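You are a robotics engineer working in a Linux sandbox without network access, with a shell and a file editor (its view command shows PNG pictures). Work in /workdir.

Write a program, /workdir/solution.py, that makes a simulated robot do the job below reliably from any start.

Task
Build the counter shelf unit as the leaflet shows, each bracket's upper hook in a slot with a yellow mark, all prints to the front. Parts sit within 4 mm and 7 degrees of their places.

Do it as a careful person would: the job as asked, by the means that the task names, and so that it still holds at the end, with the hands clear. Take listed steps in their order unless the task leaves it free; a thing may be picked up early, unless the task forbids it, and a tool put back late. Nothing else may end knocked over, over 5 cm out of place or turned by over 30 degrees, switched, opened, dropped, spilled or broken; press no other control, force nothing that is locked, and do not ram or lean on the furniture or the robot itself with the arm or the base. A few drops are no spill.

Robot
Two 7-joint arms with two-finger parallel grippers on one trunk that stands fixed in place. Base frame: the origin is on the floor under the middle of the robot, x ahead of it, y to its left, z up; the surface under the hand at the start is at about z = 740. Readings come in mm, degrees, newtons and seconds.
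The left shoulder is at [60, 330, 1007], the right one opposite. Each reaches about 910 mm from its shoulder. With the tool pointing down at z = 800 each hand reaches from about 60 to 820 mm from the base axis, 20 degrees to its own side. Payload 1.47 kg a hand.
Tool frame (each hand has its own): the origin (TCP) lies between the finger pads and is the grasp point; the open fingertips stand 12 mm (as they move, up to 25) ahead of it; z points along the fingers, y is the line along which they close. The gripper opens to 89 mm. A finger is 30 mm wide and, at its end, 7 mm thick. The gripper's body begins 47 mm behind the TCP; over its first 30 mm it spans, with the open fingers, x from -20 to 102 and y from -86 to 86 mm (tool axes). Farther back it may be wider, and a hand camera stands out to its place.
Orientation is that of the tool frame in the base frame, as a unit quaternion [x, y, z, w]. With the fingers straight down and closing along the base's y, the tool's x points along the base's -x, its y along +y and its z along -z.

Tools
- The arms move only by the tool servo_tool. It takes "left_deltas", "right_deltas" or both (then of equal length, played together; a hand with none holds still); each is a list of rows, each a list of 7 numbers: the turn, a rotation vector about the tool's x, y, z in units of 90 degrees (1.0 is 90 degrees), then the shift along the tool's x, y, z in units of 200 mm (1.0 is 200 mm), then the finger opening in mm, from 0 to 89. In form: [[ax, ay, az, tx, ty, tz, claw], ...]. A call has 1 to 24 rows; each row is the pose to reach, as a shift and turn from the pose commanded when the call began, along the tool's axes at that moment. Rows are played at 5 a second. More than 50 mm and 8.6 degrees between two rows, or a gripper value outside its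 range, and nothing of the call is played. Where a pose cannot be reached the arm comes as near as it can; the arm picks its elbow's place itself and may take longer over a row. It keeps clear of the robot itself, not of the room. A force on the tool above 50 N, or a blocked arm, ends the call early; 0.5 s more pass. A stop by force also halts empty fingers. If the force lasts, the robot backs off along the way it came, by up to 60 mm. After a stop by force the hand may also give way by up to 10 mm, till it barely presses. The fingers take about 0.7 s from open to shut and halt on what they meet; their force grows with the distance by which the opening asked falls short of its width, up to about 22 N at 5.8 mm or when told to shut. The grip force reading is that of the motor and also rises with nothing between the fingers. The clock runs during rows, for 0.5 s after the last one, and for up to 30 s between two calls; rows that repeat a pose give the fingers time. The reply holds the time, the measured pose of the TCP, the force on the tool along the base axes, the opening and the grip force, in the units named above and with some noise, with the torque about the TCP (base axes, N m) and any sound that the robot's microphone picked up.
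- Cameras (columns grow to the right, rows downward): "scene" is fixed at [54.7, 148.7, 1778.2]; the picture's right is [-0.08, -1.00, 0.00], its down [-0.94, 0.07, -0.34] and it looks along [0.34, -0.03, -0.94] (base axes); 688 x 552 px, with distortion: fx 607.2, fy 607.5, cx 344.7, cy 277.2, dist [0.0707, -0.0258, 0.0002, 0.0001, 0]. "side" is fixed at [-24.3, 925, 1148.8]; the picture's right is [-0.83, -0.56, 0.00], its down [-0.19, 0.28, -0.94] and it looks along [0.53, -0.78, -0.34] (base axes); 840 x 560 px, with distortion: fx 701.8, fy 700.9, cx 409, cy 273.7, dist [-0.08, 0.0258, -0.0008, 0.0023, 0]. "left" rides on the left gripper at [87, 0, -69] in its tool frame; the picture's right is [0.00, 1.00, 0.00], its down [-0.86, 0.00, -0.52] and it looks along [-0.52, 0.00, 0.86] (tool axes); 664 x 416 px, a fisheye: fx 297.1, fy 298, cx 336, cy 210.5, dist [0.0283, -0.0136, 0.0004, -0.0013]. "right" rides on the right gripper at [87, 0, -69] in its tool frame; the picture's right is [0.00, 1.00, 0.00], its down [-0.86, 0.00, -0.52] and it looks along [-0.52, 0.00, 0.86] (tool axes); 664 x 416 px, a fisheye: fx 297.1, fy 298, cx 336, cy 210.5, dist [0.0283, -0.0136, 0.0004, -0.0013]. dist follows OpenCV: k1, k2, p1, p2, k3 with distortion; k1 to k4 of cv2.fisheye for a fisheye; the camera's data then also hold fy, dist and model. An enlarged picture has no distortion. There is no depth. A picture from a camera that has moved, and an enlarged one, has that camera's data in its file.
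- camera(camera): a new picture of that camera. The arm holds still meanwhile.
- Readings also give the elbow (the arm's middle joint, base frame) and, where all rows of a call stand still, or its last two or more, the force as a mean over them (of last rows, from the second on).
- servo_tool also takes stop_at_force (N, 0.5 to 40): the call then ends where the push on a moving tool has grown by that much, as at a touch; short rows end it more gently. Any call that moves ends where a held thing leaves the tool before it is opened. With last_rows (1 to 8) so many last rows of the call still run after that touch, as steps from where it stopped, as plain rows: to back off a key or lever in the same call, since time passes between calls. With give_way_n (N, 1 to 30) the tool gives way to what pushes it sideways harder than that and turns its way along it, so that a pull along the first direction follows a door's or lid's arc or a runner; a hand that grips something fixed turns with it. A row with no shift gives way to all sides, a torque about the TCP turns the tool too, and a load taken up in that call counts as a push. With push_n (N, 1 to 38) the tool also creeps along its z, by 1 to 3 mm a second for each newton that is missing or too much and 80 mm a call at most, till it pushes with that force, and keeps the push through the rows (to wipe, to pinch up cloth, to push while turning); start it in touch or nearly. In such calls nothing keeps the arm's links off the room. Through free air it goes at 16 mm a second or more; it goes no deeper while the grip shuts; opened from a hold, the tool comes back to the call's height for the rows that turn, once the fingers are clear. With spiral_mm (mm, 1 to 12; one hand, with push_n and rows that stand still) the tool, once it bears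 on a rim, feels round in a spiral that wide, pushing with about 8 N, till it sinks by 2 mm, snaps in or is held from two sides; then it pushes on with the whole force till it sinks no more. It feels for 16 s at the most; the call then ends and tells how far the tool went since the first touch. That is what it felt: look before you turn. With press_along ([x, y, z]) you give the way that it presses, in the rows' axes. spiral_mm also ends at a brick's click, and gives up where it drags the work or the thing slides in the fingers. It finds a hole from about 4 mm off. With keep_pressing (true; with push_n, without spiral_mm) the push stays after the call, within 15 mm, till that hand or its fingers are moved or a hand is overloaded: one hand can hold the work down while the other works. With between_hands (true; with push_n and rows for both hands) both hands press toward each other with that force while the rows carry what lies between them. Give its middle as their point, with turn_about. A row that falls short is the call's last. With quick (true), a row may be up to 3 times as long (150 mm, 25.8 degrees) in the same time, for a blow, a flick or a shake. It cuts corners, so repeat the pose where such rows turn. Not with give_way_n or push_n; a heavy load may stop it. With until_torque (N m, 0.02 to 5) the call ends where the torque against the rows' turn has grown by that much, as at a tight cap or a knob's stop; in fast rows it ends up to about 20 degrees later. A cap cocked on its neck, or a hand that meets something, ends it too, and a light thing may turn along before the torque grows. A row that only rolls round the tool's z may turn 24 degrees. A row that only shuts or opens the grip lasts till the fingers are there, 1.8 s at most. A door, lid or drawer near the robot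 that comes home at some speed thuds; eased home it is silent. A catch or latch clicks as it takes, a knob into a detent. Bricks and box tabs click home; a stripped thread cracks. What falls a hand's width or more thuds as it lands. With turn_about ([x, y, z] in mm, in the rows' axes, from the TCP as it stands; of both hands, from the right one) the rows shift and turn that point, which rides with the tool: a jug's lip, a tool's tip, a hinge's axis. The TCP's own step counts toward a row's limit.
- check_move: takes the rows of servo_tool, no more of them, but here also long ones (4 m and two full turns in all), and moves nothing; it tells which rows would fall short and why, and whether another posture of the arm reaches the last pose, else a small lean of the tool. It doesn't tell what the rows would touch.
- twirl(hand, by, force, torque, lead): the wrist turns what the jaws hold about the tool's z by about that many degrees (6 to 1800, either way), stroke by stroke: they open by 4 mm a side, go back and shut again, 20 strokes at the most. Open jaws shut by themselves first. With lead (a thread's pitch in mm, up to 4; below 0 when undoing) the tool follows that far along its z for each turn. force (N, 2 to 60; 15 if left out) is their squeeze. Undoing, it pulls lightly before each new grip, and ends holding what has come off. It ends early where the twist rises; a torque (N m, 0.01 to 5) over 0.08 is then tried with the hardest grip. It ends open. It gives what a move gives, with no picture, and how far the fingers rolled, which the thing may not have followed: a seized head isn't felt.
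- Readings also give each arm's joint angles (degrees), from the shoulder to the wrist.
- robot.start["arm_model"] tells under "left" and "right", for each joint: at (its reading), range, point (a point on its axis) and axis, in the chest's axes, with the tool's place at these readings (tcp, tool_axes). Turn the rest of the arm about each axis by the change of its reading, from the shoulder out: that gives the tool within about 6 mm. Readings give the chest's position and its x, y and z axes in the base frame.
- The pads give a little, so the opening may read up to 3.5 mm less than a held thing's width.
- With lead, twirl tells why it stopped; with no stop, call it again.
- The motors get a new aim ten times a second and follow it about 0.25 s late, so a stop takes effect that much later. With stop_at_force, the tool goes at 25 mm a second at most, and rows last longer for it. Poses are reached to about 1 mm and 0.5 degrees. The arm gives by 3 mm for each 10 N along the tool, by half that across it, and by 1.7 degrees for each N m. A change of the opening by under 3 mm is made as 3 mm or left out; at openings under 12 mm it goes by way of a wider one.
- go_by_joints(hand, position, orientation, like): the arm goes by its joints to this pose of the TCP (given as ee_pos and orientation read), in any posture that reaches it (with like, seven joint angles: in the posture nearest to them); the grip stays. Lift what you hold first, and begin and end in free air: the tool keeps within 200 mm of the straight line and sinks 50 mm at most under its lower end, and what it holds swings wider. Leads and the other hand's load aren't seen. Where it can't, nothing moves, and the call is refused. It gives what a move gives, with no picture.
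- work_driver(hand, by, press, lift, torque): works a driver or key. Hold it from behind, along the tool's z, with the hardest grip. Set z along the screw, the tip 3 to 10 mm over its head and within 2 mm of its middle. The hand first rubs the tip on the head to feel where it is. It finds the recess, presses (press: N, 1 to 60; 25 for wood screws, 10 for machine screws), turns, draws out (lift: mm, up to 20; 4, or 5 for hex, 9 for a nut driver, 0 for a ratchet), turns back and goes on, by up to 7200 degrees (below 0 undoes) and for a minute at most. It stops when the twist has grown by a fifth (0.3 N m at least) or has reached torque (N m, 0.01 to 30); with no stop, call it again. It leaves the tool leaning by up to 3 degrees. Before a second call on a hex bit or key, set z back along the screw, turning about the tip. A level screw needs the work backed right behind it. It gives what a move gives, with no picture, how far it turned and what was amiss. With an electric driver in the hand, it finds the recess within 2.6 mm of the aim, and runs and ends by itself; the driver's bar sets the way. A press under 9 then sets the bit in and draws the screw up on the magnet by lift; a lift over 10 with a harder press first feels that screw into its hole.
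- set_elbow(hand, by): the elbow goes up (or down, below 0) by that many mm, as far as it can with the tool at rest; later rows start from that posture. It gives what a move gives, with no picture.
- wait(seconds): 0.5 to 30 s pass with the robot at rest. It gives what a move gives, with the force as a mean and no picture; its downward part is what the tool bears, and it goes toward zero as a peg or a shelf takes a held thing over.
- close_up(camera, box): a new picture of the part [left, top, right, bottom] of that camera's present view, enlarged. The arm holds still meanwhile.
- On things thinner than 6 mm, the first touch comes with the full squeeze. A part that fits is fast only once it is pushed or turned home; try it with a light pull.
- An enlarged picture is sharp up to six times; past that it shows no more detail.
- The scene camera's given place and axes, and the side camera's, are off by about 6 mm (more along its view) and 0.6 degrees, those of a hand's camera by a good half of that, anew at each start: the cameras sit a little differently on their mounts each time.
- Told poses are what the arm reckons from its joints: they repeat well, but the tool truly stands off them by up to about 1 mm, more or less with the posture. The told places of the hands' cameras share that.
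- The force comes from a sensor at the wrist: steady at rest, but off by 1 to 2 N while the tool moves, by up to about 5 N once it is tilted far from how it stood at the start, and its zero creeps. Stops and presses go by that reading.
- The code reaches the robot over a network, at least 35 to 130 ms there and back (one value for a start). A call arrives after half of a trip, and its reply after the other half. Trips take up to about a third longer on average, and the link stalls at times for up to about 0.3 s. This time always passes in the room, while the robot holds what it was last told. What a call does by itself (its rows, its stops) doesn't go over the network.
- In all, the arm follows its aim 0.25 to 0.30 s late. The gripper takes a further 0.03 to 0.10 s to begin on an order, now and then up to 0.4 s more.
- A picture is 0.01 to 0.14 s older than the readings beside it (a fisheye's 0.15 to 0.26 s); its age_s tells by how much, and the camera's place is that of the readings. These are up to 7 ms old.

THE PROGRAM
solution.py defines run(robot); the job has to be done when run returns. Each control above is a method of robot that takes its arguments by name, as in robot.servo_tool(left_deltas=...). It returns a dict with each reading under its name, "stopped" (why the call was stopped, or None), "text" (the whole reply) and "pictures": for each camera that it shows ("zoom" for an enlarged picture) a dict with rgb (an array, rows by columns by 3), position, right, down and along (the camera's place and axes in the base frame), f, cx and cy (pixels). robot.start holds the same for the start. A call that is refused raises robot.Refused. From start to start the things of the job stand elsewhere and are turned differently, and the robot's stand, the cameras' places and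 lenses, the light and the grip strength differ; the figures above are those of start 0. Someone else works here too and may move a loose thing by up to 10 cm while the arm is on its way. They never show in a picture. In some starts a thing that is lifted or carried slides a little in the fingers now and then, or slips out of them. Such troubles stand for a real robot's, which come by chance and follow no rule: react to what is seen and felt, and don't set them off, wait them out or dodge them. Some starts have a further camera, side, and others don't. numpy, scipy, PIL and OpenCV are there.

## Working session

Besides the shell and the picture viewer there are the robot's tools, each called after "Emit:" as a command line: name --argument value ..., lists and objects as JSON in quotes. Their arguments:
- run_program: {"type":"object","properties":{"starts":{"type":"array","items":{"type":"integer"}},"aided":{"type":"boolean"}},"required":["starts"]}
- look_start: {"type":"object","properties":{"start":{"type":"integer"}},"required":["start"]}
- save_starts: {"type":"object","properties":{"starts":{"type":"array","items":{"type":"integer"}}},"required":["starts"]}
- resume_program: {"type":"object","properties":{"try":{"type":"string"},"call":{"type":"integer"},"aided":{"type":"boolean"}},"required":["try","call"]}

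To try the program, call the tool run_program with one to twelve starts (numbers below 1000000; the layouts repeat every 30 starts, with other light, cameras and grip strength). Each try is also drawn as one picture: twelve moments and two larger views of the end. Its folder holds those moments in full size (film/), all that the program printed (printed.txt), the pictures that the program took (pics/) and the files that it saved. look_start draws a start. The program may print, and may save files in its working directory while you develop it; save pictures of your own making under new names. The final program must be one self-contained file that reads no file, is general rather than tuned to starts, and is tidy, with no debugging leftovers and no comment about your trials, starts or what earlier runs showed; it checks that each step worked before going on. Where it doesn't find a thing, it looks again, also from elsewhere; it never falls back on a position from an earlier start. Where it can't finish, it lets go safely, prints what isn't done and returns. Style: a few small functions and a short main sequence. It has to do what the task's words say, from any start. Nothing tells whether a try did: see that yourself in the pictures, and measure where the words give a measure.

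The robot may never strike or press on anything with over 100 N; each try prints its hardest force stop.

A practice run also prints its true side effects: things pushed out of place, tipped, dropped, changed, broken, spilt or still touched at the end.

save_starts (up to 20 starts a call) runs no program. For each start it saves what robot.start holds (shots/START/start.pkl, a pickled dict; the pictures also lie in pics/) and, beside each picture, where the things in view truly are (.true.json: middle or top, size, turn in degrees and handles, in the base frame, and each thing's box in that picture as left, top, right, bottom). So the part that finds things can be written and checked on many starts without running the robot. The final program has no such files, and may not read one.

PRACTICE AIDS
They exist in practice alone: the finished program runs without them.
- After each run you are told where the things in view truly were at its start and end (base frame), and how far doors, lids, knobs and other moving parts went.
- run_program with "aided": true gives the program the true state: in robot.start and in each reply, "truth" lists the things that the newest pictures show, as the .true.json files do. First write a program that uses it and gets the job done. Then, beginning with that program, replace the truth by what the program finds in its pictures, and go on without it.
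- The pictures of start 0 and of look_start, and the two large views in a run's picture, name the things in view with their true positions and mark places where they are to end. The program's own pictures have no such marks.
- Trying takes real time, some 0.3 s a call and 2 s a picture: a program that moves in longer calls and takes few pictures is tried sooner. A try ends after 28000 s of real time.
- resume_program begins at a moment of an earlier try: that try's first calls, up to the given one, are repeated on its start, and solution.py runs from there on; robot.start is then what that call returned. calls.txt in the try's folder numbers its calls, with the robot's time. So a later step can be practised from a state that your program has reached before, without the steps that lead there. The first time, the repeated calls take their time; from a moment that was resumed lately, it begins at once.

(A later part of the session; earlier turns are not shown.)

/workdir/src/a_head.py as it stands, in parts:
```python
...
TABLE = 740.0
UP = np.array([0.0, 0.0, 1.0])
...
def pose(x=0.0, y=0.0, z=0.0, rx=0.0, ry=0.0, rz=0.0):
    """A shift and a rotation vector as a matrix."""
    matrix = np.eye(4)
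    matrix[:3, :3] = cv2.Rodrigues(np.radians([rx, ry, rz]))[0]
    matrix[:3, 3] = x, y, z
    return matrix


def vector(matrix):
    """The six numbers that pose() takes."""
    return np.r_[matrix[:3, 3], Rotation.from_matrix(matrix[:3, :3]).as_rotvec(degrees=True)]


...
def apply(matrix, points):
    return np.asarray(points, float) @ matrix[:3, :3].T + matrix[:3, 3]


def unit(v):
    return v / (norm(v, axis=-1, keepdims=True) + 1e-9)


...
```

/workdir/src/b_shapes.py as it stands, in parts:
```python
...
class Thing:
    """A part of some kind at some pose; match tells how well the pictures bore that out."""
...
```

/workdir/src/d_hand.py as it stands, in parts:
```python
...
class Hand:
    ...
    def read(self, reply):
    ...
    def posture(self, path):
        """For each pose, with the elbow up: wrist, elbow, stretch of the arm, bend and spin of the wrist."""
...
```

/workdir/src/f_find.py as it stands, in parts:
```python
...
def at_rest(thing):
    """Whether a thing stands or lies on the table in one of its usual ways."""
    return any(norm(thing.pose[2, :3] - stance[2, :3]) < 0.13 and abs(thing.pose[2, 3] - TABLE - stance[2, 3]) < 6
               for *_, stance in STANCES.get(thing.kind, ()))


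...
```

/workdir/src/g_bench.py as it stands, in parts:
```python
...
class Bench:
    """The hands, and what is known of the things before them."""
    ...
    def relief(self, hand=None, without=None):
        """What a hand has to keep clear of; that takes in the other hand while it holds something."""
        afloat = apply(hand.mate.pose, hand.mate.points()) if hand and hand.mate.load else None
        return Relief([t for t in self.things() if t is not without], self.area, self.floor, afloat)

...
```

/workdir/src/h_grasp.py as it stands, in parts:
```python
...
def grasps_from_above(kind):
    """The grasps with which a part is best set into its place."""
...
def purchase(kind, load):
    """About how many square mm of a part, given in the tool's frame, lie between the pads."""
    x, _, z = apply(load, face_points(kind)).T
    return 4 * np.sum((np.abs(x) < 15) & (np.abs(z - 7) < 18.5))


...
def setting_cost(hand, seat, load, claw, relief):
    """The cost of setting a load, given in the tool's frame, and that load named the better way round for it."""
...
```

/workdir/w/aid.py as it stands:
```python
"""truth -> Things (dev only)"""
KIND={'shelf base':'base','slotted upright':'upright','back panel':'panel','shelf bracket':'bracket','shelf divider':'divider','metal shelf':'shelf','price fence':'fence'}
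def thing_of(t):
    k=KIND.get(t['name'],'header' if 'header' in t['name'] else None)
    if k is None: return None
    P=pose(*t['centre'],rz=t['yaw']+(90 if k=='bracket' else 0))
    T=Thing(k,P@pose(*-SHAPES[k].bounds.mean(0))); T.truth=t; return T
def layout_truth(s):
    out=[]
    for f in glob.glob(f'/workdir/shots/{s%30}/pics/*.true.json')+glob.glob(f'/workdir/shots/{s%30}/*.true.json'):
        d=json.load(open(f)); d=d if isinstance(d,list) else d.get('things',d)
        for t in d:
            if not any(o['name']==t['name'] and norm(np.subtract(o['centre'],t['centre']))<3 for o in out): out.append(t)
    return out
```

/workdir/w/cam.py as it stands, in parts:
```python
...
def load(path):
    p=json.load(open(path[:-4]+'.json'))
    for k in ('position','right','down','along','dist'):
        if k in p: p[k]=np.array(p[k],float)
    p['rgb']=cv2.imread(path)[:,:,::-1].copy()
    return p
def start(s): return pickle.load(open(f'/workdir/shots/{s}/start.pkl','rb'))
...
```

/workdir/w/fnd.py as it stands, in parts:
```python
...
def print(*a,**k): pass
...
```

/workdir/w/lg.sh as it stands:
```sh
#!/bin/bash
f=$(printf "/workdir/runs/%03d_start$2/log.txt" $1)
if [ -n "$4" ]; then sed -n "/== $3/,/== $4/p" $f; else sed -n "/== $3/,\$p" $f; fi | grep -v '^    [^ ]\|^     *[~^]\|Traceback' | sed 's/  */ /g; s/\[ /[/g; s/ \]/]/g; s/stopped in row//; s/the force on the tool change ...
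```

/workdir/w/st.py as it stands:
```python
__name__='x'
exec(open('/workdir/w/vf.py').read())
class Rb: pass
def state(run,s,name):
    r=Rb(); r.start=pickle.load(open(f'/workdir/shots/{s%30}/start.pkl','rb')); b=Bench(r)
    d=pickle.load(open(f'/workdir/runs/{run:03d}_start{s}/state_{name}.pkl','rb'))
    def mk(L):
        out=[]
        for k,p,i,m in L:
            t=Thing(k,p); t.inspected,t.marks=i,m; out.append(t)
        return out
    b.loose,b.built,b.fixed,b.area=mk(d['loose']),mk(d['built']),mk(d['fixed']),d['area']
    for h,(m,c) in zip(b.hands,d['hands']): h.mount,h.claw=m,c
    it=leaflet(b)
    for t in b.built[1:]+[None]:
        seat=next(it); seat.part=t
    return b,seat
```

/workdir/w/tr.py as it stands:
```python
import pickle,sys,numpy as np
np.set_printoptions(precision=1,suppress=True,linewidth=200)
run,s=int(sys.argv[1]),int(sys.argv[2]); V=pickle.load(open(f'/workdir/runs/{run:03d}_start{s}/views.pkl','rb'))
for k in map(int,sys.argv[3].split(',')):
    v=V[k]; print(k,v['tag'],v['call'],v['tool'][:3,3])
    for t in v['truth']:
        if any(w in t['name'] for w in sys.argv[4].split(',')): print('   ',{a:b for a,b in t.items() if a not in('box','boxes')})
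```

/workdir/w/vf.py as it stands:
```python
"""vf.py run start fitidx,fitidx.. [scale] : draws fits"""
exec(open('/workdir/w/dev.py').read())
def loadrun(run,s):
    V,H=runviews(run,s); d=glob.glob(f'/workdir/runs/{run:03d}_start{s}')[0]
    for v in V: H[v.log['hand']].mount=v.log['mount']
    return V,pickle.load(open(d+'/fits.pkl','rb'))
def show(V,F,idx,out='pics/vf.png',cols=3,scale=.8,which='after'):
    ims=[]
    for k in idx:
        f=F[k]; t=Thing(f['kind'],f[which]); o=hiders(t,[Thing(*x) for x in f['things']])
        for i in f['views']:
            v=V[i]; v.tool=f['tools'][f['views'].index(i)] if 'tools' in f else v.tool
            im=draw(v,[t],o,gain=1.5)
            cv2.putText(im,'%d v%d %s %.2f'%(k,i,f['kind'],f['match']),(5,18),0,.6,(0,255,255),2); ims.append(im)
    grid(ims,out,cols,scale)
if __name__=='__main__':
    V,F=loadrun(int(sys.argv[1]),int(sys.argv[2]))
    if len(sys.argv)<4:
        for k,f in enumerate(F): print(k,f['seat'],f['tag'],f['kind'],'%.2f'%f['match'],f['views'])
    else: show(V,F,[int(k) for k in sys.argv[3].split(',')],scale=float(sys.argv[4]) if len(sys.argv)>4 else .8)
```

```bash
cd /workdir; sed -n '1165,1180p' runs/031_start143/calls.txt | cut -c1-200; python3 w/tr.py 31 143 203,204,205,206,210 bracket | cut -c1-220; grep -n "stop:" runs/03[01]_*/log.txt | grep "left the tool" | cut -c1-120
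```

```text
1165 1985.9 s servo_tool
1166 1986.8 s servo_tool
1167 1987.9 s wait
1168 1988.0 s close_up
1169 1990.3 s servo_tool
1170 1991.6 s servo_tool
1171 1993.1 s servo_tool
1172 1996.3 s servo_tool
1173 1998.2 s servo_tool
1174 1999.1 s servo_tool
1175 2000.0 s servo_tool
1176 2004.7 s servo_tool
1177 2008.0 s servo_tool
1178 2009.1 s wait
1179 2009.2 s camera
1180 2011.9 s servo_tool
203 upper right bracket 1168 [351.1  15.7 826.5]
    {'name': 'shelf bracket', 'centre': [582.0, 167.0, 836.0], 'size': [3.0, 97.0, 42.0], 'yaw': -76.0, 'tilt': 2, 'foot_top_z': [814.0, 858.0]}
    {'name': 'shelf bracket', 'centre': [634.0, -36.0, 836.0], 'size': [3.0, 97.0, 42.0], 'yaw': -76.0, 'tilt': 2, 'foot_top_z': [814.0, 858.0]}
    {'name': 'shelf bracket', 'centre': [365.0, 14.0, 765.0], 'size': [3.0, 97.0, 42.0], 'yaw': -101.0, 'tilt': 0, 'foot_top_z': [744.0, 786.0]}
    {'name': 'shelf bracket', 'centre': [582.0, 166.0, 924.0], 'size': [3.0, 97.0, 42.0], 'yaw': -76.0, 'tilt': 1, 'foot_top_z': [902.0, 946.0]}
204 upper right bracket 1179 [ 371.6 -285.8 1161.1]
    {'name': 'shelf bracket', 'centre': [582.0, 167.0, 836.0], 'size': [3.0, 97.0, 42.0], 'yaw': -76.0, 'tilt': 2, 'foot_top_z': [814.0, 858.0]}
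    {'name': 'shelf bracket', 'centre': [634.0, -36.0, 836.0], 'size': [3.0, 97.0, 42.0], 'yaw': -76.0, 'tilt': 2, 'foot_top_z': [814.0, 858.0]}
    {'name': 'shelf bracket', 'centre': [189.0, -80.0, 28.0], 'size': [3.0, 97.0, 42.0], 'yaw': -70.0, 'tilt': 164, 'foot_top_z': [-5.0, 62.0]}
    {'name': 'shelf bracket', 'centre': [582.0, 166.0, 924.0], 'size': [3.0, 97.0, 42.0], 'yaw': -76.0, 'tilt': 1, 'foot_top_z': [902.0, 946.0]}
205 upper right bracket 1182 [ 601.7 -263.2 1160. ]
    {'name': 'shelf bracket', 'centre': [582.0, 167.0, 836.0], 'size': [3.0, 97.0, 42.0], 'yaw': -76.0, 'tilt': 2, 'foot_top_z': [814.0, 858.0]}
    {'name': 'shelf bracket', 'centre': [634.0, -36.0, 836.0], 'size': [3.0, 97.0, 42.0], 'yaw': -76.0, 'tilt': 2, 'foot_top_z': [814.0, 858.0]}
    {'name': 'shelf bracket', 'centre': [189.0, -80.0, 28.0], 'size': [3.0, 97.0, 42.0], 'yaw': -70.0, 'tilt': 164, 'foot_top_z': [-5.0, 62.0]}
    {'name': 'shelf bracket', 'centre': [582.0, 166.0, 924.0], 'size': [3.0, 97.0, 42.0], 'yaw': -76.0, 'tilt': 1, 'foot_top_z': [902.0, 946.0]}
206 upper right bracket 1185 [ 591.1  -15.4 1158.5]
    {'name': 'shelf bracket', 'centre': [582.0, 167.0, 836.0], 'size': [3.0, 97.0, 42.0], 'yaw': -76.0, 'tilt': 2, 'foot_top_z': [814.0, 858.0]}
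    {'name': 'shelf bracket', 'centre': [634.0, -36.0, 836.0], 'size': [3.0, 97.0, 42.0], 'yaw': -76.0, 'tilt': 2, 'foot_top_z': [814.0, 858.0]}
    {'name': 'shelf bracket', 'centre': [188.0, -80.0, 28.0], 'size': [3.0, 97.0, 42.0], 'yaw': -70.0, 'tilt': 164, 'foot_top_z': [-5.0, 62.0]}
    {'name': 'shelf bracket', 'centre': [582.0, 166.0, 924.0], 'size': [3.0, 97.0, 42.0], 'yaw': -76.0, 'tilt': 1, 'foot_top_z': [902.0, 946.0]}
210 upper right bracket 1199 [ 601.2  446.5 1162. ]
    {'name': 'shelf bracket', 'centre': [582.0, 167.0, 836.0], 'size': [3.0, 97.0, 42.0], 'yaw': -76.0, 'tilt': 2, 'foot_top_z': [814.0, 858.0]}
    {'name': 'shelf bracket', 'centre': [634.0, -36.0, 836.0], 'size': [3.0, 97.0, 42.0], 'yaw': -76.0, 'tilt': 2, 'foot_top_z': [814.0, 858.0]}
    {'name': 'shelf bracket', 'centre': [186.0, -81.0, 28.0], 'size': [3.0, 97.0, 42.0], 'yaw': -70.0, 'tilt': 164, 'foot_top_z': [-5.0, 62.0]}
    {'name': 'shelf bracket', 'centre': [582.0, 166.0, 924.0], 'size': [3.0, 97.0, 42.0], 'yaw': -76.0, 'tilt': 1, 'foot_top_z': [902.0, 946.0]}
runs/031_start100/log.txt:118:   [460] stop: stopped in row 10 (right hand): the held thing left the tool; the commanded
runs/031_start143/log.txt:58:   [276] stop: stopped in row 5 (left hand): the held thing left the tool; the commanded po
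runs/031_start143/log.txt:351:   [1173] stop: stopped in row 6 (right hand): the held thing left the tool; the commanded
runs/031_start98/log.txt:196:   [869] stop: stopped in row 4 (right hand): the held thing left the tool; the commanded p
```

View /workdir/runs/031_start143/film.png

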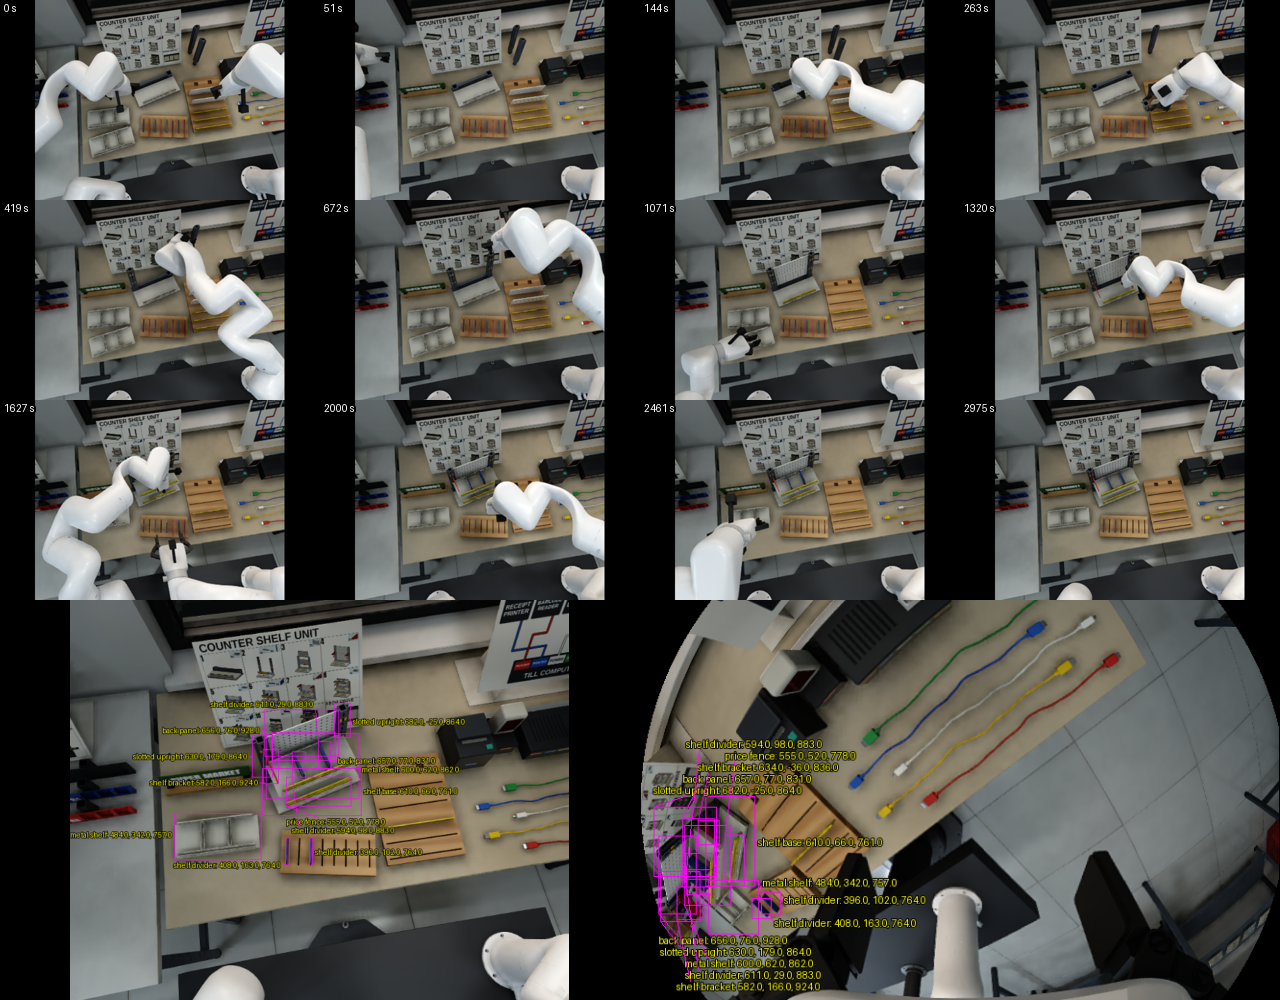

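```bash
cd /workdir; w/lg.sh 31 107 "lower shelf" | head -14; w/lg.sh 31 120 "lower shelf" | cut -c1-150| head -32; python3 - <<'E'
import pickle,numpy as np
np.set_printoptions(precision=1,suppress=True,linewidth=200)
for s in (143,100,98):
    import re
    L=open(f'/workdir/runs/031_start{s}/calls.txt').read().splitlines()
    print(L[:3])
E
```

```text
== lower shelf call 577 t 1016.7 cpu 129
 plan left 30.7 [0. -2.6 33.37 -122.05 122.05 10.68] 89 0.0
 inspect shelf [(0.42, 0.0), (0.54, 0.0)]
 fit shelf 0.61 [0.83 -1.12 1.33 0.02 0.03 -0.05] v [102, 103]
 plan left 33.1 [0. -8. 31. 127.28 -127.28 -0.] 89 0.0
 fit shelf 0.64 [0.23 -1.69 -1.01 -0.22 0.23 0.05] v [104, 105]
 fit shelf 0.69 [0.35 -0.17 -0.14 0.05 0.09 -0.07] v [106]
 gripped 79.9 [-0.3 -0.7 1.5] [0.05 -0. 0.27 0. -0.24 0.]
lower shelf: the shelf cannot be handed over
lower shelf: the shelf cannot be handed over
lower shelf: the shelf cannot be handed over
lower shelf: the shelf cannot be handed over
lower shelf: the shelf cannot be handed over
lower shelf: the shelf cannot be handed over
== lower shelf call 578 t 986.0 cpu 112
 plan left 32.6 [0. -15. 31. 127.28 -127.28 -0.] 89 0.0
 inspect shelf [(0.67, 0.0), (0.44, 0.0)]
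 fit shelf 0.67 [0. -0.05 0.02 -0.07 -0.01 0.01] v [102, 103]
 plan left 32.6 [0. -15. 31. 127.28 -127.28 -0.] 89 0.0
 fit shelf 0.66 [0.24 0.93 -0.61 -0.08 0.08 0.12] v [104, 105]
 fit shelf 0.15 [-0.04 -0.27 -0.33 -0. 0.01 -0.] v [106]
lower shelf: the shelf is not where it was
 gone shelf 0.19061966211094844 6.5431089275567285
 stray shelf 0.47 0.55 [441. 344. 785.] [432. 343. 749.]
 stray shelf 0.44 0.55 [442. 342. 770.] [432. 343. 747.]
 stray shelf 0.43 0.57 [444. 358. 779.] [433. 343. 750.]
 stray shelf 0.42 0.42 [447. 340. 800.] [430. 343. 758.]
 stray shelf 0.42 0.37 [456. 343. 793.] [459. 344. 794.]
 stray shelf 0.41 0.64 [441. 341. 760.] [438. 342. 739.]
 stray shelf 0.41 0.51 [442. 337. 783.] [433. 343. 750.]
 stray shelf 0.40 0.40 [430. 343. 794.] [428. 343. 765.]
 fit seated shelf 0.21 [-4. -2.18 0.54 -2.34 0.29 0.24] v [114, 115, 110, 113, 112]
[('pla', 0.59, 415, -146, 749), ('sma', 0.52, 309, 122, 752), ('hol', 0.57, 548, 390, 749), ('she', 0.48, 292, 381, 758), ('fen', 0.6, 280, -144, 761)
 inspect shelf [(0.41, 0.0), (0.49, 0.0), (0.3, 0.0), (0.3, 0.0)]
 fit shelf 0.50 [0. -0.06 0.06 0.02 -0.01 -0.] v [117, 118]
 plan left 42.6 [-0. 2.6 33.37 122.05 122.05 -10.68] 89 0.0
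 inspect shelf [(0.66, 0.0), (0.42, 0.0)]
 fit shelf 0.66 [-0. -0.03 0.01 -0.06 -0. 0.] v [119, 120]
 plan left 42.5 [-0. 2.6 33.37 122.05 122.05 -10.68] 89 0.0
 fit shelf 0.68 [-0.05 0.47 -0.67 0.03 -0.01 0.05] v [121, 122]
 fit shelf 0.57 [-0.09 0.07 -0.02 -0.01 -0.06 -0.03] v [123]
 gripped 80.0 [0. -0.3 0.8] [0.19 -0. -0.27 0. -0.03 -0.]
lower shelf: the shelf cannot be handed over
lower shelf: the shelf cannot be handed over
lower shelf: the shelf cannot be handed over
lower shelf: the shelf cannot be handed over
['1 1.5 s servo_tool', '2 2.5 s servo_tool', '3 8.1 s servo_tool']
['1 2.2 s servo_tool', '2 3.2 s servo_tool', '3 9.7 s servo_tool']
['1 1.4 s servo_tool', '2 2.6 s servo_tool', '3 8.1 s servo_tool']
```

```bash
cd /workdir; cat w/mock.py; cat w/ed.py; cat b.sh
```

```text
"""kinematic mock: mock.py starts  (planning only; vision stubbed)"""
exec(open('/workdir/w/dev.py').read()); exec(open('/workdir/w/aid.py').read()); import time,os,builtins,traceback
cv2.setNumThreads(1); VERB=os.environ.get('V')
def print(*a,**k):
    if VERB or (isinstance(a[0],str) and re.match(r'[a-z ]+: |Not done|The hands',a[0])): builtins.print(*a,**k)
def note(*a): pass
def fit(thing,views,others,spread):
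    t=Thing(thing.kind,thing.pose); t.match=.7 if views else 0; return t
def printed(*a): return 0
def yellowness(*a): return np.array([0,0,2,0,0,0,2,0.])
def look_round(*a): pass
def feel_in(hand,seat): hand.move(seat.tool(hand.load.pose,(0,0,0,0)))
class Mock:
    class Refused(Exception): pass
    def __init__(s,st): s.start=st; s.r={k:v for k,v in st.items()}; s.r['stopped']=None; s.n=0; s.rows=0; s.P={}; s.worst=0
    def servo_tool(s,**kw):
        s.n+=1
        for h in s.b.hands:
            rows=kw.get(h.name+'_deltas')
            if rows:
                path=[h.pose@pose(*np.multiply(r[3:6],200),*np.multiply(r[:3],90)) for r in rows]; s.rows+=len(rows)
                for a,b in zip([h.pose]+path,path):
                    v=vector(inv(a)@b); assert norm(v[:3])<50 and norm(v[3:])<8.6,v
                s.worst=max(s.worst,strain(h,path).max()); p=path[-1]
                s.r[h.name+'_ee_pos']=p[:3,3]; s.r[h.name+'_orientation']=Rotation.from_matrix(p[:3,:3]).as_quat()
                s.r[h.name+'_joint angles']=Hand.POSTURE[:6]+[h.side*winding(h,path)[-1]]; s.r[h.name+'_elbow']=h.posture(p)[1][0]
                s.r[h.name+'_opening']=rows[-1][6] or h.grasp.width
        return s.r
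    def wait(s,**k): s.n+=1; return s.r
    set_elbow=go_by_joints=wait
    def camera(s,camera): s.n+=1; return dict(pictures={camera:s.start['pictures'][camera]})
    def close_up(s,camera,box): s.n+=1; return dict(pictures={'zoom':s.start['pictures'][camera]})
def make(s):
    r=Mock(pickle.load(open(f'/workdir/shots/{s%30}/start.pkl','rb'))); b=r.b=Bench(r)
    T=[thing_of(t) for t in layout_truth(s)]; F=[f for f in glob.glob('/workdir/pics/found*.pkl') if int(f[19:-4])%30==s%30]
    if F: T=[Thing(*x) for x in pickle.load(open(F[-1],'rb'))]
    else:
        f=[t for t in T if t.kind=='fence'][0]; T+=[Thing('fence',f.pose@pose(y=d)) for d in (-43,43)]
    b.built=[t for t in T if t.kind=='base']; b.loose=[t for t in T if t.kind!='base']; m=b.built[0].middle()
    for t in T: t.match=.7
    x=max(m[0]+150,max(t.corners()[:,0].max() for t in T if abs(t.middle()[1]-m[1])<230)+10)
    b.fixed=[Thing('leaflet',pose(x,m[1],740,rz=-90))]; b.area=np.vstack([t.corners() for t in T if t.kind not in RACKS]+[NEAR_EDGE]); b.floor=TABLE
    for h in b.hands: h.shift((0,0,1130-h.pose[2,3]))
    return r,b
_choose=choose; LINE=['']
def choose(bench,seat):
    p=_choose(bench,seat); LINE[0]+=' '+seat.kind[0]+p[1].name[0].upper(); return p
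_ho=hand_over
def hand_over(b,g,s): LINE[0]+='>'; return _ho(b,g,s)
if __name__=='__main__':
  for s in map(int,sys.argv[1].split(',')):
    r,b=make(s); t0=time.time(); LINE[0]=''
    try:
        for seat in leaflet(b):
            print('==',seat.name)
            if any(t.kind==seat.kind for t in b.loose): fill(b,seat)
    except Trouble as e: LINE[0]+=' FAIL '+str(e)
    stand_down(b)
    builtins.print(s,'%d'%heading(b.built[0].pose[:2,0]),LINE[0],'calls',r.n,'rows',r.rows,'strain %.2f'%r.worst,'%.0fs'%(time.time()-t0),flush=True)
def sub(f,pairs):
    s=open('/workdir/src/'+f).read()
    for a,b in pairs:
        assert s.count(a)==1,(f,a,s.count(a)); s=s.replace(a,b)
    open('/workdir/src/'+f,'w').write(s)
def between(f,a,b,new):
    s=open('/workdir/src/'+f).read(); i=s.index(a); j=s.index(b,i) if b else len(s)
    open('/workdir/src/'+f,'w').write(s[:i]+new+s[j:])
#!/bin/bash
# b.sh x1  -> experiment build; b.sh dev -> full + recorder; b.sh -> final (lines ending in #D dropped)
cd /workdir
if [ -z "$1" ]; then cat src/*.py | grep -v '#D$' > solution.py
elif [ "$1" = dev ]; then cat src/*.py w/rec.py > solution.py
else cat src/*.py w/$1.py w/rec.py > solution.py; fi
python3 -c "import ast;ast.parse(open('/workdir/solution.py').read())"; wc -l solution.py
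```

```bash
cd /workdir; cat > /tmp/a.py <<'E'
exec(open('/workdir/w/st.py').read())
for s in (107,120):
    F=pickle.load(open(f'/workdir/runs/031_start{s}/fits.pkl','rb'))
    b,seat=state(31,s,'lower_shelf'); b.floor=TABLE
    for f in F[-4:]: print(s,f['kind'],vector(f['after']),at_rest(Thing(f['kind'],f['after'])))
    b.loose=[t for t in b.loose if t.kind!='shelf']
    for y,lean in((-8,0),(0,5),(-15,0)):
      for g in grasps_from_above('shelf'):
        if abs(g.pose[1,3]-y)<3 and abs(g.pose[2,2])>0.99:
            print(vector(g.pose),[setting_cost(b.hands[0],seat,pose(*d)@inv(g.pose),g.claw,b.relief())[0] for d in ([0]*6,[0,0,1,0,0,0],[0,0,-1,0,0,0],[1,0,0,0,0,0],[-1,0,0,0,0,0])],purchase('shelf',inv(g.pose)))
      break
E
OMP_NUM_THREADS=1 NMAX=1 python3 /tmp/a.py
```

```text
107 bracket [550.1   19.09 858.57   0.14  -1.     5.29] False
107 shelf [505.56 388.02 741.33   0.11   0.   -70.01] True
107 shelf [504.05 387.22 740.32   0.06   0.34 -69.95] True
107 shelf [504.02 386.84 740.18   0.16   0.39 -70.02] True
[ -0.    -6.69  32.25 124.72 124.72  -5.45] [inf, inf, inf, inf, inf] 6888
[ -0.    -8.    31.   127.28 127.28   0.  ] [inf, inf, inf, inf, inf] 6960
[  -0.     -9.31   32.25 -124.72 -124.72   -5.45] [inf, inf, inf, inf, inf] 6936
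[   0.     -9.31   32.25 -124.72  124.72    5.45] [np.float64(1.5011753033893127), np.float64(0.2008937323737928), np.float64(1.501510383565977), np.float64(1.501088050967654), np.float64(0.20126644906503263)] 6936
[   0.     -8.     31.    127.28 -127.28   -0.  ] [np.float64(1.5), np.float64(1.5), np.float64(1.5), inf, np.float64(1.5)] 6960
[   0.     -6.69   32.25  124.72 -124.72    5.45] [inf, inf, inf, inf, inf] 6888
120 shelf [425.77 343.59 755.05 131.25 123.16  -0.51] False
120 shelf [290.84 381.63 740.85  -0.23   0.22 -94.35] True
120 shelf [291.31 381.64 740.17  -0.22   0.18 -94.3 ] True
120 shelf [291.39 381.73 740.15  -0.28   0.14 -94.34] True
[ -0.    -6.69  32.25 124.72 124.72  -5.45] [inf, inf, inf, inf, inf] 6888
[ -0.    -8.    31.   127.28 127.28   0.  ] [inf, inf, inf, inf, inf] 6960
[  -0.     -9.31   32.25 -124.72 -124.72   -5.45] [inf, inf, inf, inf, inf] 6936
[   0.     -9.31   32.25 -124.72  124.72    5.45] [np.float64(0.2), np.float64(0.2), np.float64(0.2), np.float64(0.2), np.float64(0.2)] 6936
[   0.     -8.     31.    127.28 -127.28   -0.  ] [np.float64(1.5), np.float64(1.5), np.float64(1.5), np.float64(1.5), np.float64(1.5)] 6960
[   0.     -6.69   32.25  124.72 -124.72    5.45] [inf, inf, inf, inf, inf] 6888
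```

```bash
cd /workdir; w/lg.sh 31 142 "lower panel" | head -24; python3 - <<'E'
import pickle,numpy as np
np.set_printoptions(precision=1,suppress=True,linewidth=200)
V=pickle.load(open('/workdir/runs/031_start142/views.pkl','rb'))
for k,v in list(enumerate(V))[-12:]: print(k,v['hand'],v['call'],v['tool'][:3,3],v['tool'][:3,2],v['tool'][:3,0],v['joints'],v['load'] and v['load'][0])
st=pickle.load(open('/workdir/shots/22/start.pkl','rb')); print(st['arm_model']); print(st.keys())
E
sed -n '315,345p' runs/031_start142/calls.txt
```

```text
== lower panel call 261 t 476.1 cpu 80
 plan left 34.5 [48.4 -0. 87.5 0. 165. 0.] 23 0.0
 fit panel 0.71 [-1.42 -1.87 0.29 -1.45 -0.14 -0.04] v [54, 55]
 fit panel 0.68 [-0.01 -0.08 0.03 0.05 0.01 -0.11] v [56]
 gripped 2.9 [-0.2 -0.1 0.1] [0.24 0. 0.06 -0. -0.23 -0.]
 inspect panel [(0.73, 0.0)]
 fit shown panel 0.73 [-0.02 0.3 -0.68 0.21 0.4 -0.05] v [57, 58]
 fit upright 0.00 [0. 0. 0. 0. -0. 0.] v [59, 60]
 fit upright 0.00 [-0. 0. 0. -0. 0. 0.] v [61, 62]
lower panel: no free path
 untwist left [-39.9, -115.5, 73.9, 168.2, -175.3, 75.3, 89.2]
lower panel: the robot refused: it found no way there; nothing moved
 untwist left [-39.9, -115.5, 73.9, 168.2, -175.3, 75.3, 89.2]
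lower panel: the robot refused: it found no way there; nothing moved
 untwist left [-39.9, -115.5, 73.9, 168.2, -175.3, 75.3, 89.2]
lower panel: the robot refused: it found no way there; nothing moved
 untwist left [-39.9, -115.5, 73.9, 168.2, -175.3, 75.3, 89.2]
lower panel: the robot refused: it found no way there; nothing moved
 untwist left [-39.9, -115.5, 73.9, 168.2, -175.3, 75.3, 89.2]
lower panel: the robot refused: it found no way there; nothing moved
 untwist left [-39.9, -115.5, 73.9, 168.2, -175.3, 75.3, 89.2]
lower panel: the robot refused: it found no way there; nothing moved
 untwist left [-39.9, -115.5, 73.9, 168.2, -175.3, 75.3, 89.2]
lower panel: the robot refused: it found no way there; nothing moved
51 right 251 [662.5 -57.6 970.9] [ 0.   0.6 -0.8] [ 0.8 -0.5 -0.3] [29.1, 30.8, -19.9, 83.2, 49.5, 65.5, 26.4] None
52 left 257 [557.1 213.8 843.9] [-0.  -0.1 -1. ] [ 0.5  0.9 -0.1] [-7.9, 18.6, 20.4, 115.8, -1.9, 48.1, 75.1] None
53 left 260 [636.7 172.4 844.1] [-0.  -0.1 -1. ] [ 0.5  0.9 -0.1] [-1.2, 34.1, 18.4, 92.2, -6.1, 56.6, 79.9] None
54 left 266 [493.1 -80.3 900.4] [ 0.   0.3 -1. ] [ 0.  -1.  -0.3] [21.3, 43.2, 41.1, 74.5, -36.7, 85.1, -25.1] None
55 left 269 [334.3 -81.3 892. ] [ 0.   0.3 -1. ] [ 0.  -1.  -0.3] [17.3, 26.7, 50.4, 103.5, -28.9, 75.2, -10.9] None
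56 left 279 [411.3 -12.3 885. ] [ 0.1  0.3 -1. ] [ 0.  -1.  -0.3] [7.2, 22.5, 47.6, 108.9, -30.0, 69.4, -21.5] None
57 right 290 [ 481.3  -27.1 1155.2] [-0.4  0.7 -0.6] [ 0.7 -0.2 -0.7] [34.1, 12.6, -24.5, 84.3, 54.6, 101.6, 42.6] None
58 right 293 [ 386.4 -138.8 1092.2] [-0.4  0.7 -0.6] [ 0.7 -0.2 -0.7] [28.9, -10.7, -24.7, 117.6, 42.2, 96.2, 31.2] None
59 left 305 [ 360.    11.3 1187.4] [ 0.5 -0.8  0.4] [ 0.5 -0.  -0.8] [-36.4, -115.4, 74.0, 163.5, -175.4, 65.2, 87.0] panel
60 left 311 [ 360.    11.3 1187.4] [ 0.5 -0.8  0.4] [ 0.5 -0.  -0.8] [-36.4, -115.4, 74.0, 163.5, -175.4, 65.2, 87.0] panel
61 left 319 [ 360.2   11.3 1187.6] [ 0.5 -0.8  0.4] [ 0.5 -0.  -0.8] [-36.2, -114.9, 73.9, 163.5, -175.5, 65.2, 86.5] panel
62 left 325 [ 360.2   11.2 1187.6] [ 0.5 -0.8  0.4] [ 0.5 -0.  -0.8] [-36.2, -114.9, 73.9, 163.5, -175.5, 65.2, 86.5] panel
{'left': {'at': [-66.65, -31.69, 46.88, 116.76, 22.51, 86.34, 154.06], 'range': [[-175.0, 175.0], [-116.0, 118.0], [-175.0, 175.0], [-3.0, 181.0], [-175.0, 175.0], [-95.0, 178.0], [-175.0, 175.0]], 'point': [[60.0, 330.0, 0.0], [60.0, 330.0, 0.0], [-1.0, 188.7, 249.3], [46.3, 201.5, 268.2], [370.9, 325.9, 318.2], [370.9, 325.9, 318.2], [439.3, 359.2, 221.3]], 'axis': [[0.0, 0.0, -1.0], [-0.9181, 0.3964, 0.0], [0.2082, 0.4823, -0.8509], [-0.3813, 0.8412, 0.3834], [-0.898, -0.4355, 0.0625], [-0.4363, 0.8998, 0.0014], [-0.0006, -0.0018, 1.0]], 'slides': [False, False, False, False, False, False, False], 'tcp': [439.4, 359.5, 71.5], 'tool_axes': [[-1.0, 0.0013, -0.0006], [0.0013, 1.0, 0.0018], [0.0006, 0.0018, -1.0]]}, 'right': {'at': [7.98, 21.06, 30.64, 85.65, -10.9, 76.24, -140.45], 'range': [[-175.0, 175.0], [-116.0, 118.0], [-175.0, 175.0], [-3.0, 181.0], [-175.0, 175.0], [-95.0, 178.0], [-175.0, 175.0]], 'point': [[60.0, -330.0, 0.0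], [60.0, -330.0, 0.0], [164.3, -315.4, 273.4], [202.3, -283.0, 257.2], [482.2, -71.0, 249.8], [482.2, -71.0, 249.8], [540.8, -22.7, 152.8]], 'axis': [[0.0, 0.0, 1.0], [-0.1389, 0.9903, 0.0], [0.3559, 0.0499, 0.9332], [-0.5905, 0.786, 0.1832], [0.7492, 0.6182, -0.2376], [-0.6365, 0.7712, -0.0006], [0.0006, -0.0002, -1.0]], 'slides': [False, False, False, False, False, False, False], 'tcp': [540.9, -22.7, 3.0], 'tool_axes': [[-1.0, 0.0003, -0.0006], [0.0003, 1.0, -0.0002], [0.0006, -0.0002, -1.0]]}}
dict_keys(['stopped', 'text', 'time', 'left_ee_pos', 'left_orientation', 'left_force', 'left_ft_torque', 'left_opening', 'left_finger_force', 'left_joint angles', 'left_elbow', 'right_ee_pos', 'right_orientation', 'right_force', 'right_ft_torque', 'right_opening', 'right_finger_force', 'right_joint angles', 'right_elbow', 'chest position', 'chest axes', 'pictures', 'arm_model'])
315 563.3 s set_elbow
316 564.2 s servo_tool
317 565.1 s set_elbow
318 566.2 s wait
319 566.3 s close_up
320 567.2 s servo_tool
321 568.1 s set_elbow
322 569.1 s servo_tool
323 570.0 s set_elbow
324 571.1 s wait
325 571.2 s close_up
326 572.5 s servo_tool
327 573.4 s set_elbow
328 588.0 s servo_tool
329 588.9 s servo_tool
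330 589.8 s servo_tool
331 590.7 s set_elbow
332 591.6 s servo_tool
333 592.5 s set_elbow
334 593.5 s servo_tool
335 594.3 s servo_tool
336 595.2 s servo_tool
337 596.2 s set_elbow
338 597.1 s servo_tool
339 598.0 s set_elbow
340 598.9 s servo_tool
341 599.8 s servo_tool
342 600.7 s servo_tool
343 601.6 s set_elbow
344 602.6 s servo_tool
345 603.5 s set_elbow
```

```bash
cd /workdir; w/lg.sh 31 98 "lower panel" "upper panel" | grep -v "stop:" | cut -c1-130 | head -70
```

```text
== lower panel call 263 t 452.5 cpu 74
 plan left 36.2 [-27.26 -0. 88.57 -0. -150. -0.] 23 0.0
 fit panel 0.75 [0.82 -1.61 -0.14 -0.61 -0.08 -0.19] v [54, 55]
 fit panel 0.83 [0.04 -0.13 0. 0.15 0.01 0.06] v [56]
 gripped 2.7 [0.3 -0.1 0.3] [-0.23 0. 0.74 0. -0.13 0.]
 fit upright 0.71 [-1.07 0.12 0.67 -0.03 0.25 -0.] v [57, 58]
 fit upright 0.70 [0.49 -0.05 -0.24 0.09 -0.23 -0.22] v [59, 60]
 fit ref upright 0.58 [0.52 0.63 -0.61 -0.01 0.01 -0.] v [61]
 fit ref upright 0.73 [0.42 0.21 -0.71 0. 0. 0.] v [61]
 fit held panel 0.62 [2.56 0. -0.95 -0. -1.73 -0.] v [61]
lower panel: the panel has slid too far in the fingers
 inspect panel [(0.71, 0.0)]
 fit shown panel 0.71 [0.63 -0.11 2.66 0.08 -2.68 -0.15] v [62, 63]
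 fit panel 0.68 [0.25 0.02 0.93 -0.03 -0.37 -0.03] v [64, 65]
 fit panel 0.79 [-0.01 0.26 0.02 -0.09 -0. 0.06] v [66]
 gripped 2.7 [0.7 0.9 -0.4] [-0.35 -0. 0.28 0. 0.05 0.]
 fit upright 0.70 [1.28 0.02 -0.07 0.04 -0.23 -0.07] v [67, 68]
 fit upright 0.73 [1.63 0.31 -0.1 0.11 -0.31 0.21] v [69, 70]
 fit ref upright 0.76 [-0.32 0.89 -0.38 0. 0.02 -0.] v [71]
 fit ref upright 0.66 [-0.14 0.04 0.07 0.01 0.01 -0.] v [71]
 fit held panel 0.59 [-0.07 -0. 0.85 0. 0.18 -0.] v [71]
lower panel: the panel has slid too far in the fingers
 inspect panel [(0.64, 0.0)]
 fit shown panel 0.64 [-0.76 -0.2 1.36 -0.14 1.78 -0.3] v [72, 73]
 fit panel 0.69 [-0.39 0.17 0.73 0.16 0.59 0.01] v [74, 75]
 fit panel 0.67 [-0.01 0.1 -0.01 -0.16 -0. 0.08] v [76]
 gripped 3.2 [0.5 0.1 0.5] [0.87 0. 0.33 0. -0.01 0.]
 inspect panel [(0.74, 0.0)]
 fit shown panel 0.74 [-0.3 -0.85 0.01 -0.25 -0.4 -0.39] v [77, 78]
 fit panel 0.73 [-0.01 0.13 0.24 0.11 0.07 0.05] v [79, 80]
 fit panel 0.73 [-0. 0.07 0.01 0.13 -0. -0.1] v [81]
 gripped 3.2 [0.3 -0.2 -0.3] [-0.23 0. 0.37 0. -0.19 0.]
 untwist left [-99.2, -37.1, 84.2, 94.1, 175.4, -94.7, 66.2]
 fit upright 0.70 [-0.42 -0.2 -0.19 -0.04 0.05 -0.01] v [82, 83]
 fit upright 0.72 [0.15 -0.53 0.19 -0.06 -0.04 0.07] v [84, 85]
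 fit ref upright 0.76 [0.12 0.82 -0.43 -0. 0.03 0.] v [86]
 fit ref upright 0.68 [0.04 -0.02 0.12 0.01 0.02 0.] v [86]
 fit held panel 0.63 [-45.84 -0.02 -10.99 0.04 11.99 -0.04] v [86]
lower panel: the panel has slid too far in the fingers
 inspect panel [(0.63, 0.0)]
 fit shown panel 0.63 [-0.22 -0.59 2.03 0.06 0.32 -0.46] v [87, 88]
 fit panel 0.71 [0.01 0.32 -0.04 0.28 -0.03 0.01] v [89, 90]
 fit panel 0.63 [-0.03 -0.05 0. 0.01 -0.01 -0.07] v [91]
 gripped 3.2 [-0.1 -0.3 0.8] [-0.12 -0. 0.43 0. -0.41 0.]
 inspect panel [(0.74, 0.0)]
 fit shown panel 0.74 [-0.89 -0.74 -0.13 -0.31 -0.39 -0.42] v [92, 93]
 fit panel 0.74 [0.02 0.37 0.13 0.14 0.06 -0.04] v [94, 95]
 fit panel 0.80 [-0. 0.01 0. 0.13 -0. -0.] v [96]
 gripped 2.7 [0.8 0.9 -0.4] [0.37 -0. -0.38 -0. 0.08 0.]
 fit upright 0.69 [0.43 0.08 -0.17 -0.04 -0.03 -0.04] v [97, 98]
 fit upright 0.75 [0.11 0.1 -0.54 0. 0.01 -0.13] v [99, 100]
 fit ref upright 0.71 [-1.03 0.43 -0.64 -0. 0.02 -0.] v [101]
 fit ref upright 0.59 [-0.98 0.8 0.87 0. 0.01 -0.] v [101]
 fit held panel 0.65 [1. -0. 1.77 0. 0.29 -0.] v [101]
lower panel: the panel has slid too far in the fingers
 inspect panel [(0.74, 0.0)]
 fit shown panel 0.74 [0.04 -0.19 3.73 -0.09 1.65 -0.14] v [102, 103]
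 fit panel 0.78 [-0.23 0.1 0.03 0.08 0.15 0.05] v [104, 105]
 fit panel 0.75 [-0. -0.09 -0. -0.07 -0. -0.12] v [106]
 gripped 3.2 [0. 0. 0.9] [-0.52 -0. 0.39 0. 0.11 -0.]
 inspect panel [(0.77, 0.0)]
 fit shown panel 0.77 [-0.7 -0.66 -0.28 -0.02 0.25 -0.28] v [107, 108]
 fit upright 0.72 [-1.71 0.12 0.24 0.04 0.27 0.05] v [109, 110]
 fit upright 0.70 [-1.93 0.62 0.09 0.02 0.33 -0.28] v [111, 112]
 fit ref upright 0.59 [0.39 0.82 -0.4 -0.01 0.01 -0.] v [113]
 fit ref upright 0.74 [0.5 0.88 -0.23 -0. 0.01 -0.] v [113]
 fit held panel 0.56 [3.84 0. -4.45 -0. -2.85 -0.] v [113]
lower panel: the panel has slid too far in the fingers
 untwist left [92.2, 5.8, -138.2, 87.6, 4.3, 91.4, -5.5]
lower panel: the robot refused: it found no way there; nothing moved
```

```bash
cd /workdir; grep -h -i "check_move\|fall short\|posture" runs/0*/printed.txt | cut -c1-500 | sort | uniq | head -8; cat > /tmp/a.py <<'E'
exec(open('/workdir/w/st.py').read())
r=Rb(); r.start=pickle.load(open(f'/workdir/shots/0/start.pkl','rb')); b=Bench(r)
rows=[]
for f in glob.glob('/workdir/runs/03[01]_*/views.pkl'):
    for v in pickle.load(open(f,'rb')):
        h=b.hands[v['hand']=='right']; wrist,elbow,stretch,bend,spin=h.posture(v['tool'])
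        ahead=unit(wrist[0]-h.shoulder); normal=unit(np.cross(UP,ahead)); along=v['tool'][:3,2]
        fore=unit(wrist[0]-elbow[0]); fore=apply(pose(0,0,0,*normal*np.degrees(0.22)*0),fore)
        ax=unit(np.cross(fore,along)); roll=np.degrees(np.arctan2(np.cross(normal,ax)@fore,normal@ax))
        rows.append([h.side,roll,bend[0],spin[0],stretch[0],*v['joints'],along[2]])
R=np.array(rows); print(len(R))
print(np.corrcoef(R[:,1]*R[:,0],R[:,9])[0,1])
np.set_printoptions(precision=0,suppress=True,linewidth=200)
big=R[(np.abs(R[:,1])>75)|(np.abs(R[:,9])>90)|(R[:,10]<10)]
print(len(big)); print(big[np.argsort(np.abs(big[:,1]))][::max(1,len(big)//60)]*([1]*12+[100]))
E
OMP_NUM_THREADS=1 NMAX=1 python3 /tmp/a.py
```

```text
CHECK {'stopped': None, 'text': 'right hand would fall short: row 2 (row 2: joint 2, 7 at its end (1 is at the shoulder); short by 0.0 mm and 31.0 degrees; another posture of the arm reaches the last pose)', 'right hand would fall short': 'row 2 (row 2: joint 2, 7 at its end (1 is at the shoulder); short by 0.0 mm and 31.0 degrees; another posture of the arm reaches the last pose)', 'pictures': {}}
CHECK {'stopped': None, 'text': 'right hand would fall short: row 2 (row 2: joint 7 at its end (1 is at the shoulder); short by 66.0 mm and 0.0 degrees; no clear posture reaches the last pose from here; it does with the tool turned by [0.0, -30.0, 0.0] degrees about the base axes)', 'right hand would fall short': 'row 2 (row 2: joint 7 at its end (1 is at the shoulder); short by 66.0 mm and 0.0 degrees; no clear posture reaches the last pose from here; it does with the tool turned by [0.0, -30.0
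3049
-0.7771974372366599
220
[[   1.   29.   52.   13.  535.  175.  -60.  -90.   88.  -91.   92.   31.  -85.]
 [  -1.   75.   57.   84.  472.   43.   24.  -39.  109.   92.   69.  -88.  -43.]
 [  -1.  -75.   70. -118.  273.   64.  -30.   12.  154.  -76.   63.  119.  -34.]
 [  -1.  -75.   69. -119.  295.   54.  -26.   21.  150.  -74.   60.  120.  -35.]
 [  -1.  -75.   64. -126.  281.   58.  -34.   14.  152.  -76.   55.  127.  -33.]
 [  -1.  -76.   66. -129.  309.   60.  -27.   15.  146.  -77.   58.  130.  -33.]
 [  -1.  -76.   69. -134.  338.   62.  -17.   18.  140.  -77.   63.  135.  -33.]
 [  -1.  -76.   72. -134.  345.   -5.   -8.   88.  139.  -75.   64.  134.  -34.]
 [  -1.  -76.   66. -129.  316.   55.  -26.   19.  145.  -76.   57.  130.  -33.]
 [  -1.  -76.   71. -138.  322.   52.  -19.   30.  144.  -75.   61.  138.  -33.]
 [  -1.   76.   74.   87.  539.  153.  -35. -159.   91.   70.   66.  -87.  -30.]
 [   1.   76.   72.  133.  358.  -19.  -10.  100.  136.  -75.   63.  134.  -34.]
 [  -1.  -76.   48. -137.  393.  -62.   -8.  127.  128.  -83.   42.  140.  -48.]
 [  -1.  -77.   68. -134.  349.   41.  -17.   36.  138.  -75.   58.  134.  -33.]
 [  -1.  -77.   61.  -95.  338.   60.  -22.   18.  140.  -79.   54.   97.  -33.]
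 [  -1.  -77.   73. -158.  353.   -4.  -84.   98.  143.   25.   28.   91.  -33.]
 [  -1.  -77.   72. -118.  327.   36.   -8.   61.  143.  -78.   65.  119.  -33.]
 [  -1.   78.   64.   80.  404.   64.  -13.  -58.  126.   76.   54.  -81.  -30.]
 [  -1.   79.   61.   80.  344.   34.  -22.  -24.  139.   80.   51.  -81.  -29.]
 [  -1.   80.   50.   95.  302.   38.  -29.  -22.  148.   84.   38.  -97.  -33.]
 [   1.  -80.   59. -102.  242.   35.  -26.  -49.  160.   78.   41. -102.  -44.]
 [  -1.  -80.   61. -121.  359.   -8.  -25.   68.  137.  -72.   40.  120.  -34.]
 [  -1.   80.   45.   83.  326.   71.  -18.  -43.  142.   86.   33.  -87.  -43.]
 [  -1.   80.   45.   84.  326.   71.  -18.  -42.  142.   86.   33.  -87.  -43.]
 [  -1.   80.   57.   80.  299.   35.  -31.  -21.  148.   82.   45.  -82.  -30.]
 [  -1.  -80.   55. -130.  286.   41.  -30.   20.  151.  -84.   44.  132.  -33.]
 [  -1.  -80.   63. -127.  356.   -2.  -11.   71.  137.  -81.   54.  128.  -35.]
 [  -1.  -80.   67. -133.  322.   31.  -10.   64.  144.  -81.   58.  135.  -34.]
 [   1.   81.   53.  151.  290.   -4.  -12.   57.  150.  -85.   44.  154.  -49.]
 [  -1.  -81.   60. -148.  319.   52.  -22.   20.  144.  -84.   52.  150.  -30.]
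 [  -1.   81.   51.   91.  311.   45.  -16.  -46.  146.   86.   40.  -95.  -43.]
 [   1.  -82.   58. -102.  268.   31.  -15.  -43.  154.   85.   48. -104.  -43.]
 [  -1.  -82.   69. -151.  312.  -60.  -12.  143.  146.  -83.   63.  153.  -34.]
 [   1.   82.   50.  158.  317.  -32.  -56.   78.  152.  -16.    2.  114.  -43.]
 [  -1.  -83.   48. -157.  275.   -5.  -60.   81.  161.   17.    0.   88.  -43.]
 [  -1.  -83.   48. -157.  362.  -23.  -56.   86.  143.   -9.    2.  109.  -43.]
 [  -1.  -83.   48. -157.  362.  -23.  -56.   86.  143.   -9.    2.  109.  -43.]
 [  -1.  -83.   61.  -89.  301.   51.  -23.   22.  148.  -86.   52.   91.  -30.]
 [  -1.  -84.   46.  -89.  360.   -3.   -7.   78.  135.  -92.   40.   94.  -43.]
 [  -1.  -84.   66. -100.  364.  -19.  -11.   99.  135.  -84.   56.  102.  -30.]
 [  -1.  -84.   47. -100.  340.    6.  -25.   51.  139.  -86.   28.  104.  -33.]
 [  -1.  -85.   65. -153.  301.   51.   -7.   27.  148.  -89.   62.  155.  -33.]
 [  -1.   85.   46.   82.  338.   53.  -21.  -27.  140.   92.   36.  -87.  -29.]
 [   1.   85.   63.  149.  254.   46.  -21.   28.  157.  -88.   53.  151.  -33.]
 [  -1.  -86.   60. -132.  325.    6.   -9.   59.  143.  -90.   53.  136.  -34.]
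 [  -1.   86.   48.   85.  248.   26.  -35.   -4.  158.   97.   45.  -89.  -29.]
 [  -1.   87.   56.  112.  345.   90.  -11.  -62.  138.   91.   47. -115.  -33.]
 [  -1.  -87.   43. -119.  307.   33.  -22.   29.  146.  -96.   33.  125.  -35.]
 [  -1.   87.   49.   87.  404.   62.    0.  -43.  125.   98.   49.  -91.  -30.]
 [  -1.  -88.   59. -116.  321.   13.  -12.   63.  143.  -91.   48.  120.  -33.]
 [  -1.  -88.   58. -116.  313.   28.  -11.   47.  145.  -93.   50.  120.  -33.]
 [   1.  -90.   50. -100.  337.   17.    3.  -18.  140.  100.   50. -104.  -43.]
 [  -1.  -90.   51. -125.  309.  -18.  -13.  108.  146.  -96.   40.  131.  -48.]
 [  -1.  -90.   61. -155.  387.   45.   16.   30.  130. -100.   68.  157.  -33.]
 [  -1.   90.   59.  101.  268.   36.  -18.  -27.  154.   95.   51. -105.  -30.]
 [   1.  -91.   58. -120.  236.   27.  -26.  -41.  160.   94.   41. -125.  -33.]
 [  -1.  -92.   53. -115.  372.  -42.  -11.  110.  132.  -97.   44.  120.  -33.]
 [  -1.   94.   56.  102.  272.   71.  -28.  -54.  153.   96.   35. -109.  -29.]
 [  -1.   95.   54.  101.  281.   99.  -66.  -89.  160.  -23.   -8.  -23.  -30.]
 [  -1.   95.   55.  121.  262.   92.  -66.  -95.  163.  -33.   -9.  -35.  -33.]
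 [  -1.  -98.   51. -137.  323.  -23.  -64.   93.  152.    4.  -12.   71.  -35.]
 [  -1.  -98.   51. -137.  323.  -23.  -64.   93.  152.    4.  -12.   71.  -35.]
 [  -1.   99.   50.  153.  219.  131.  -19. -125.  161.  -72.  -54.  -14.  -33.]
 [  -1. -103.   44. -151.  357.  -97.  -25.  156.  132.   67.  -50.   -4.  -33.]
 [  -1.  103.   43.  150.  244.  142.  -12. -126.  158.  -65.  -55.   -7.  -33.]
 [  -1. -103.   53. -127.  359.    7.   19.   62.  137. -117.   67.  124.  -33.]
 [  -1. -105.   64. -125.  213.   18.  -21.   73.  164. -108.   46.  134.  -29.]
 [  -1. -105.   45. -104.  341.   22.   -3.   49.  139. -116.   43.  110.  -30.]
 [  -1. -106.   44. -104.  359.  -29.   -9.   96.  134. -117.   37.  113.  -29.]
 [  -1. -111.   44. -158.  418.  -55.  -62.  115.  129.   30.  -24.   57.  -33.]
 [  -1. -115.   44. -117.  235.   67.   -9.   15.  160. -127.   42.  123.  -43.]
 [  -1.  155.   51.  139.  216.   22.   -8.   12.  165.  159.   52. -138.  -29.]
 [   1. -165.   52.   -4.  238.  -36. -115.   74.  164. -176.   65.   86.   37.]
 [   1. -165.   52.   -4.  238.  -36. -115.   74.  164. -175.   65.   87.   37.]]
```

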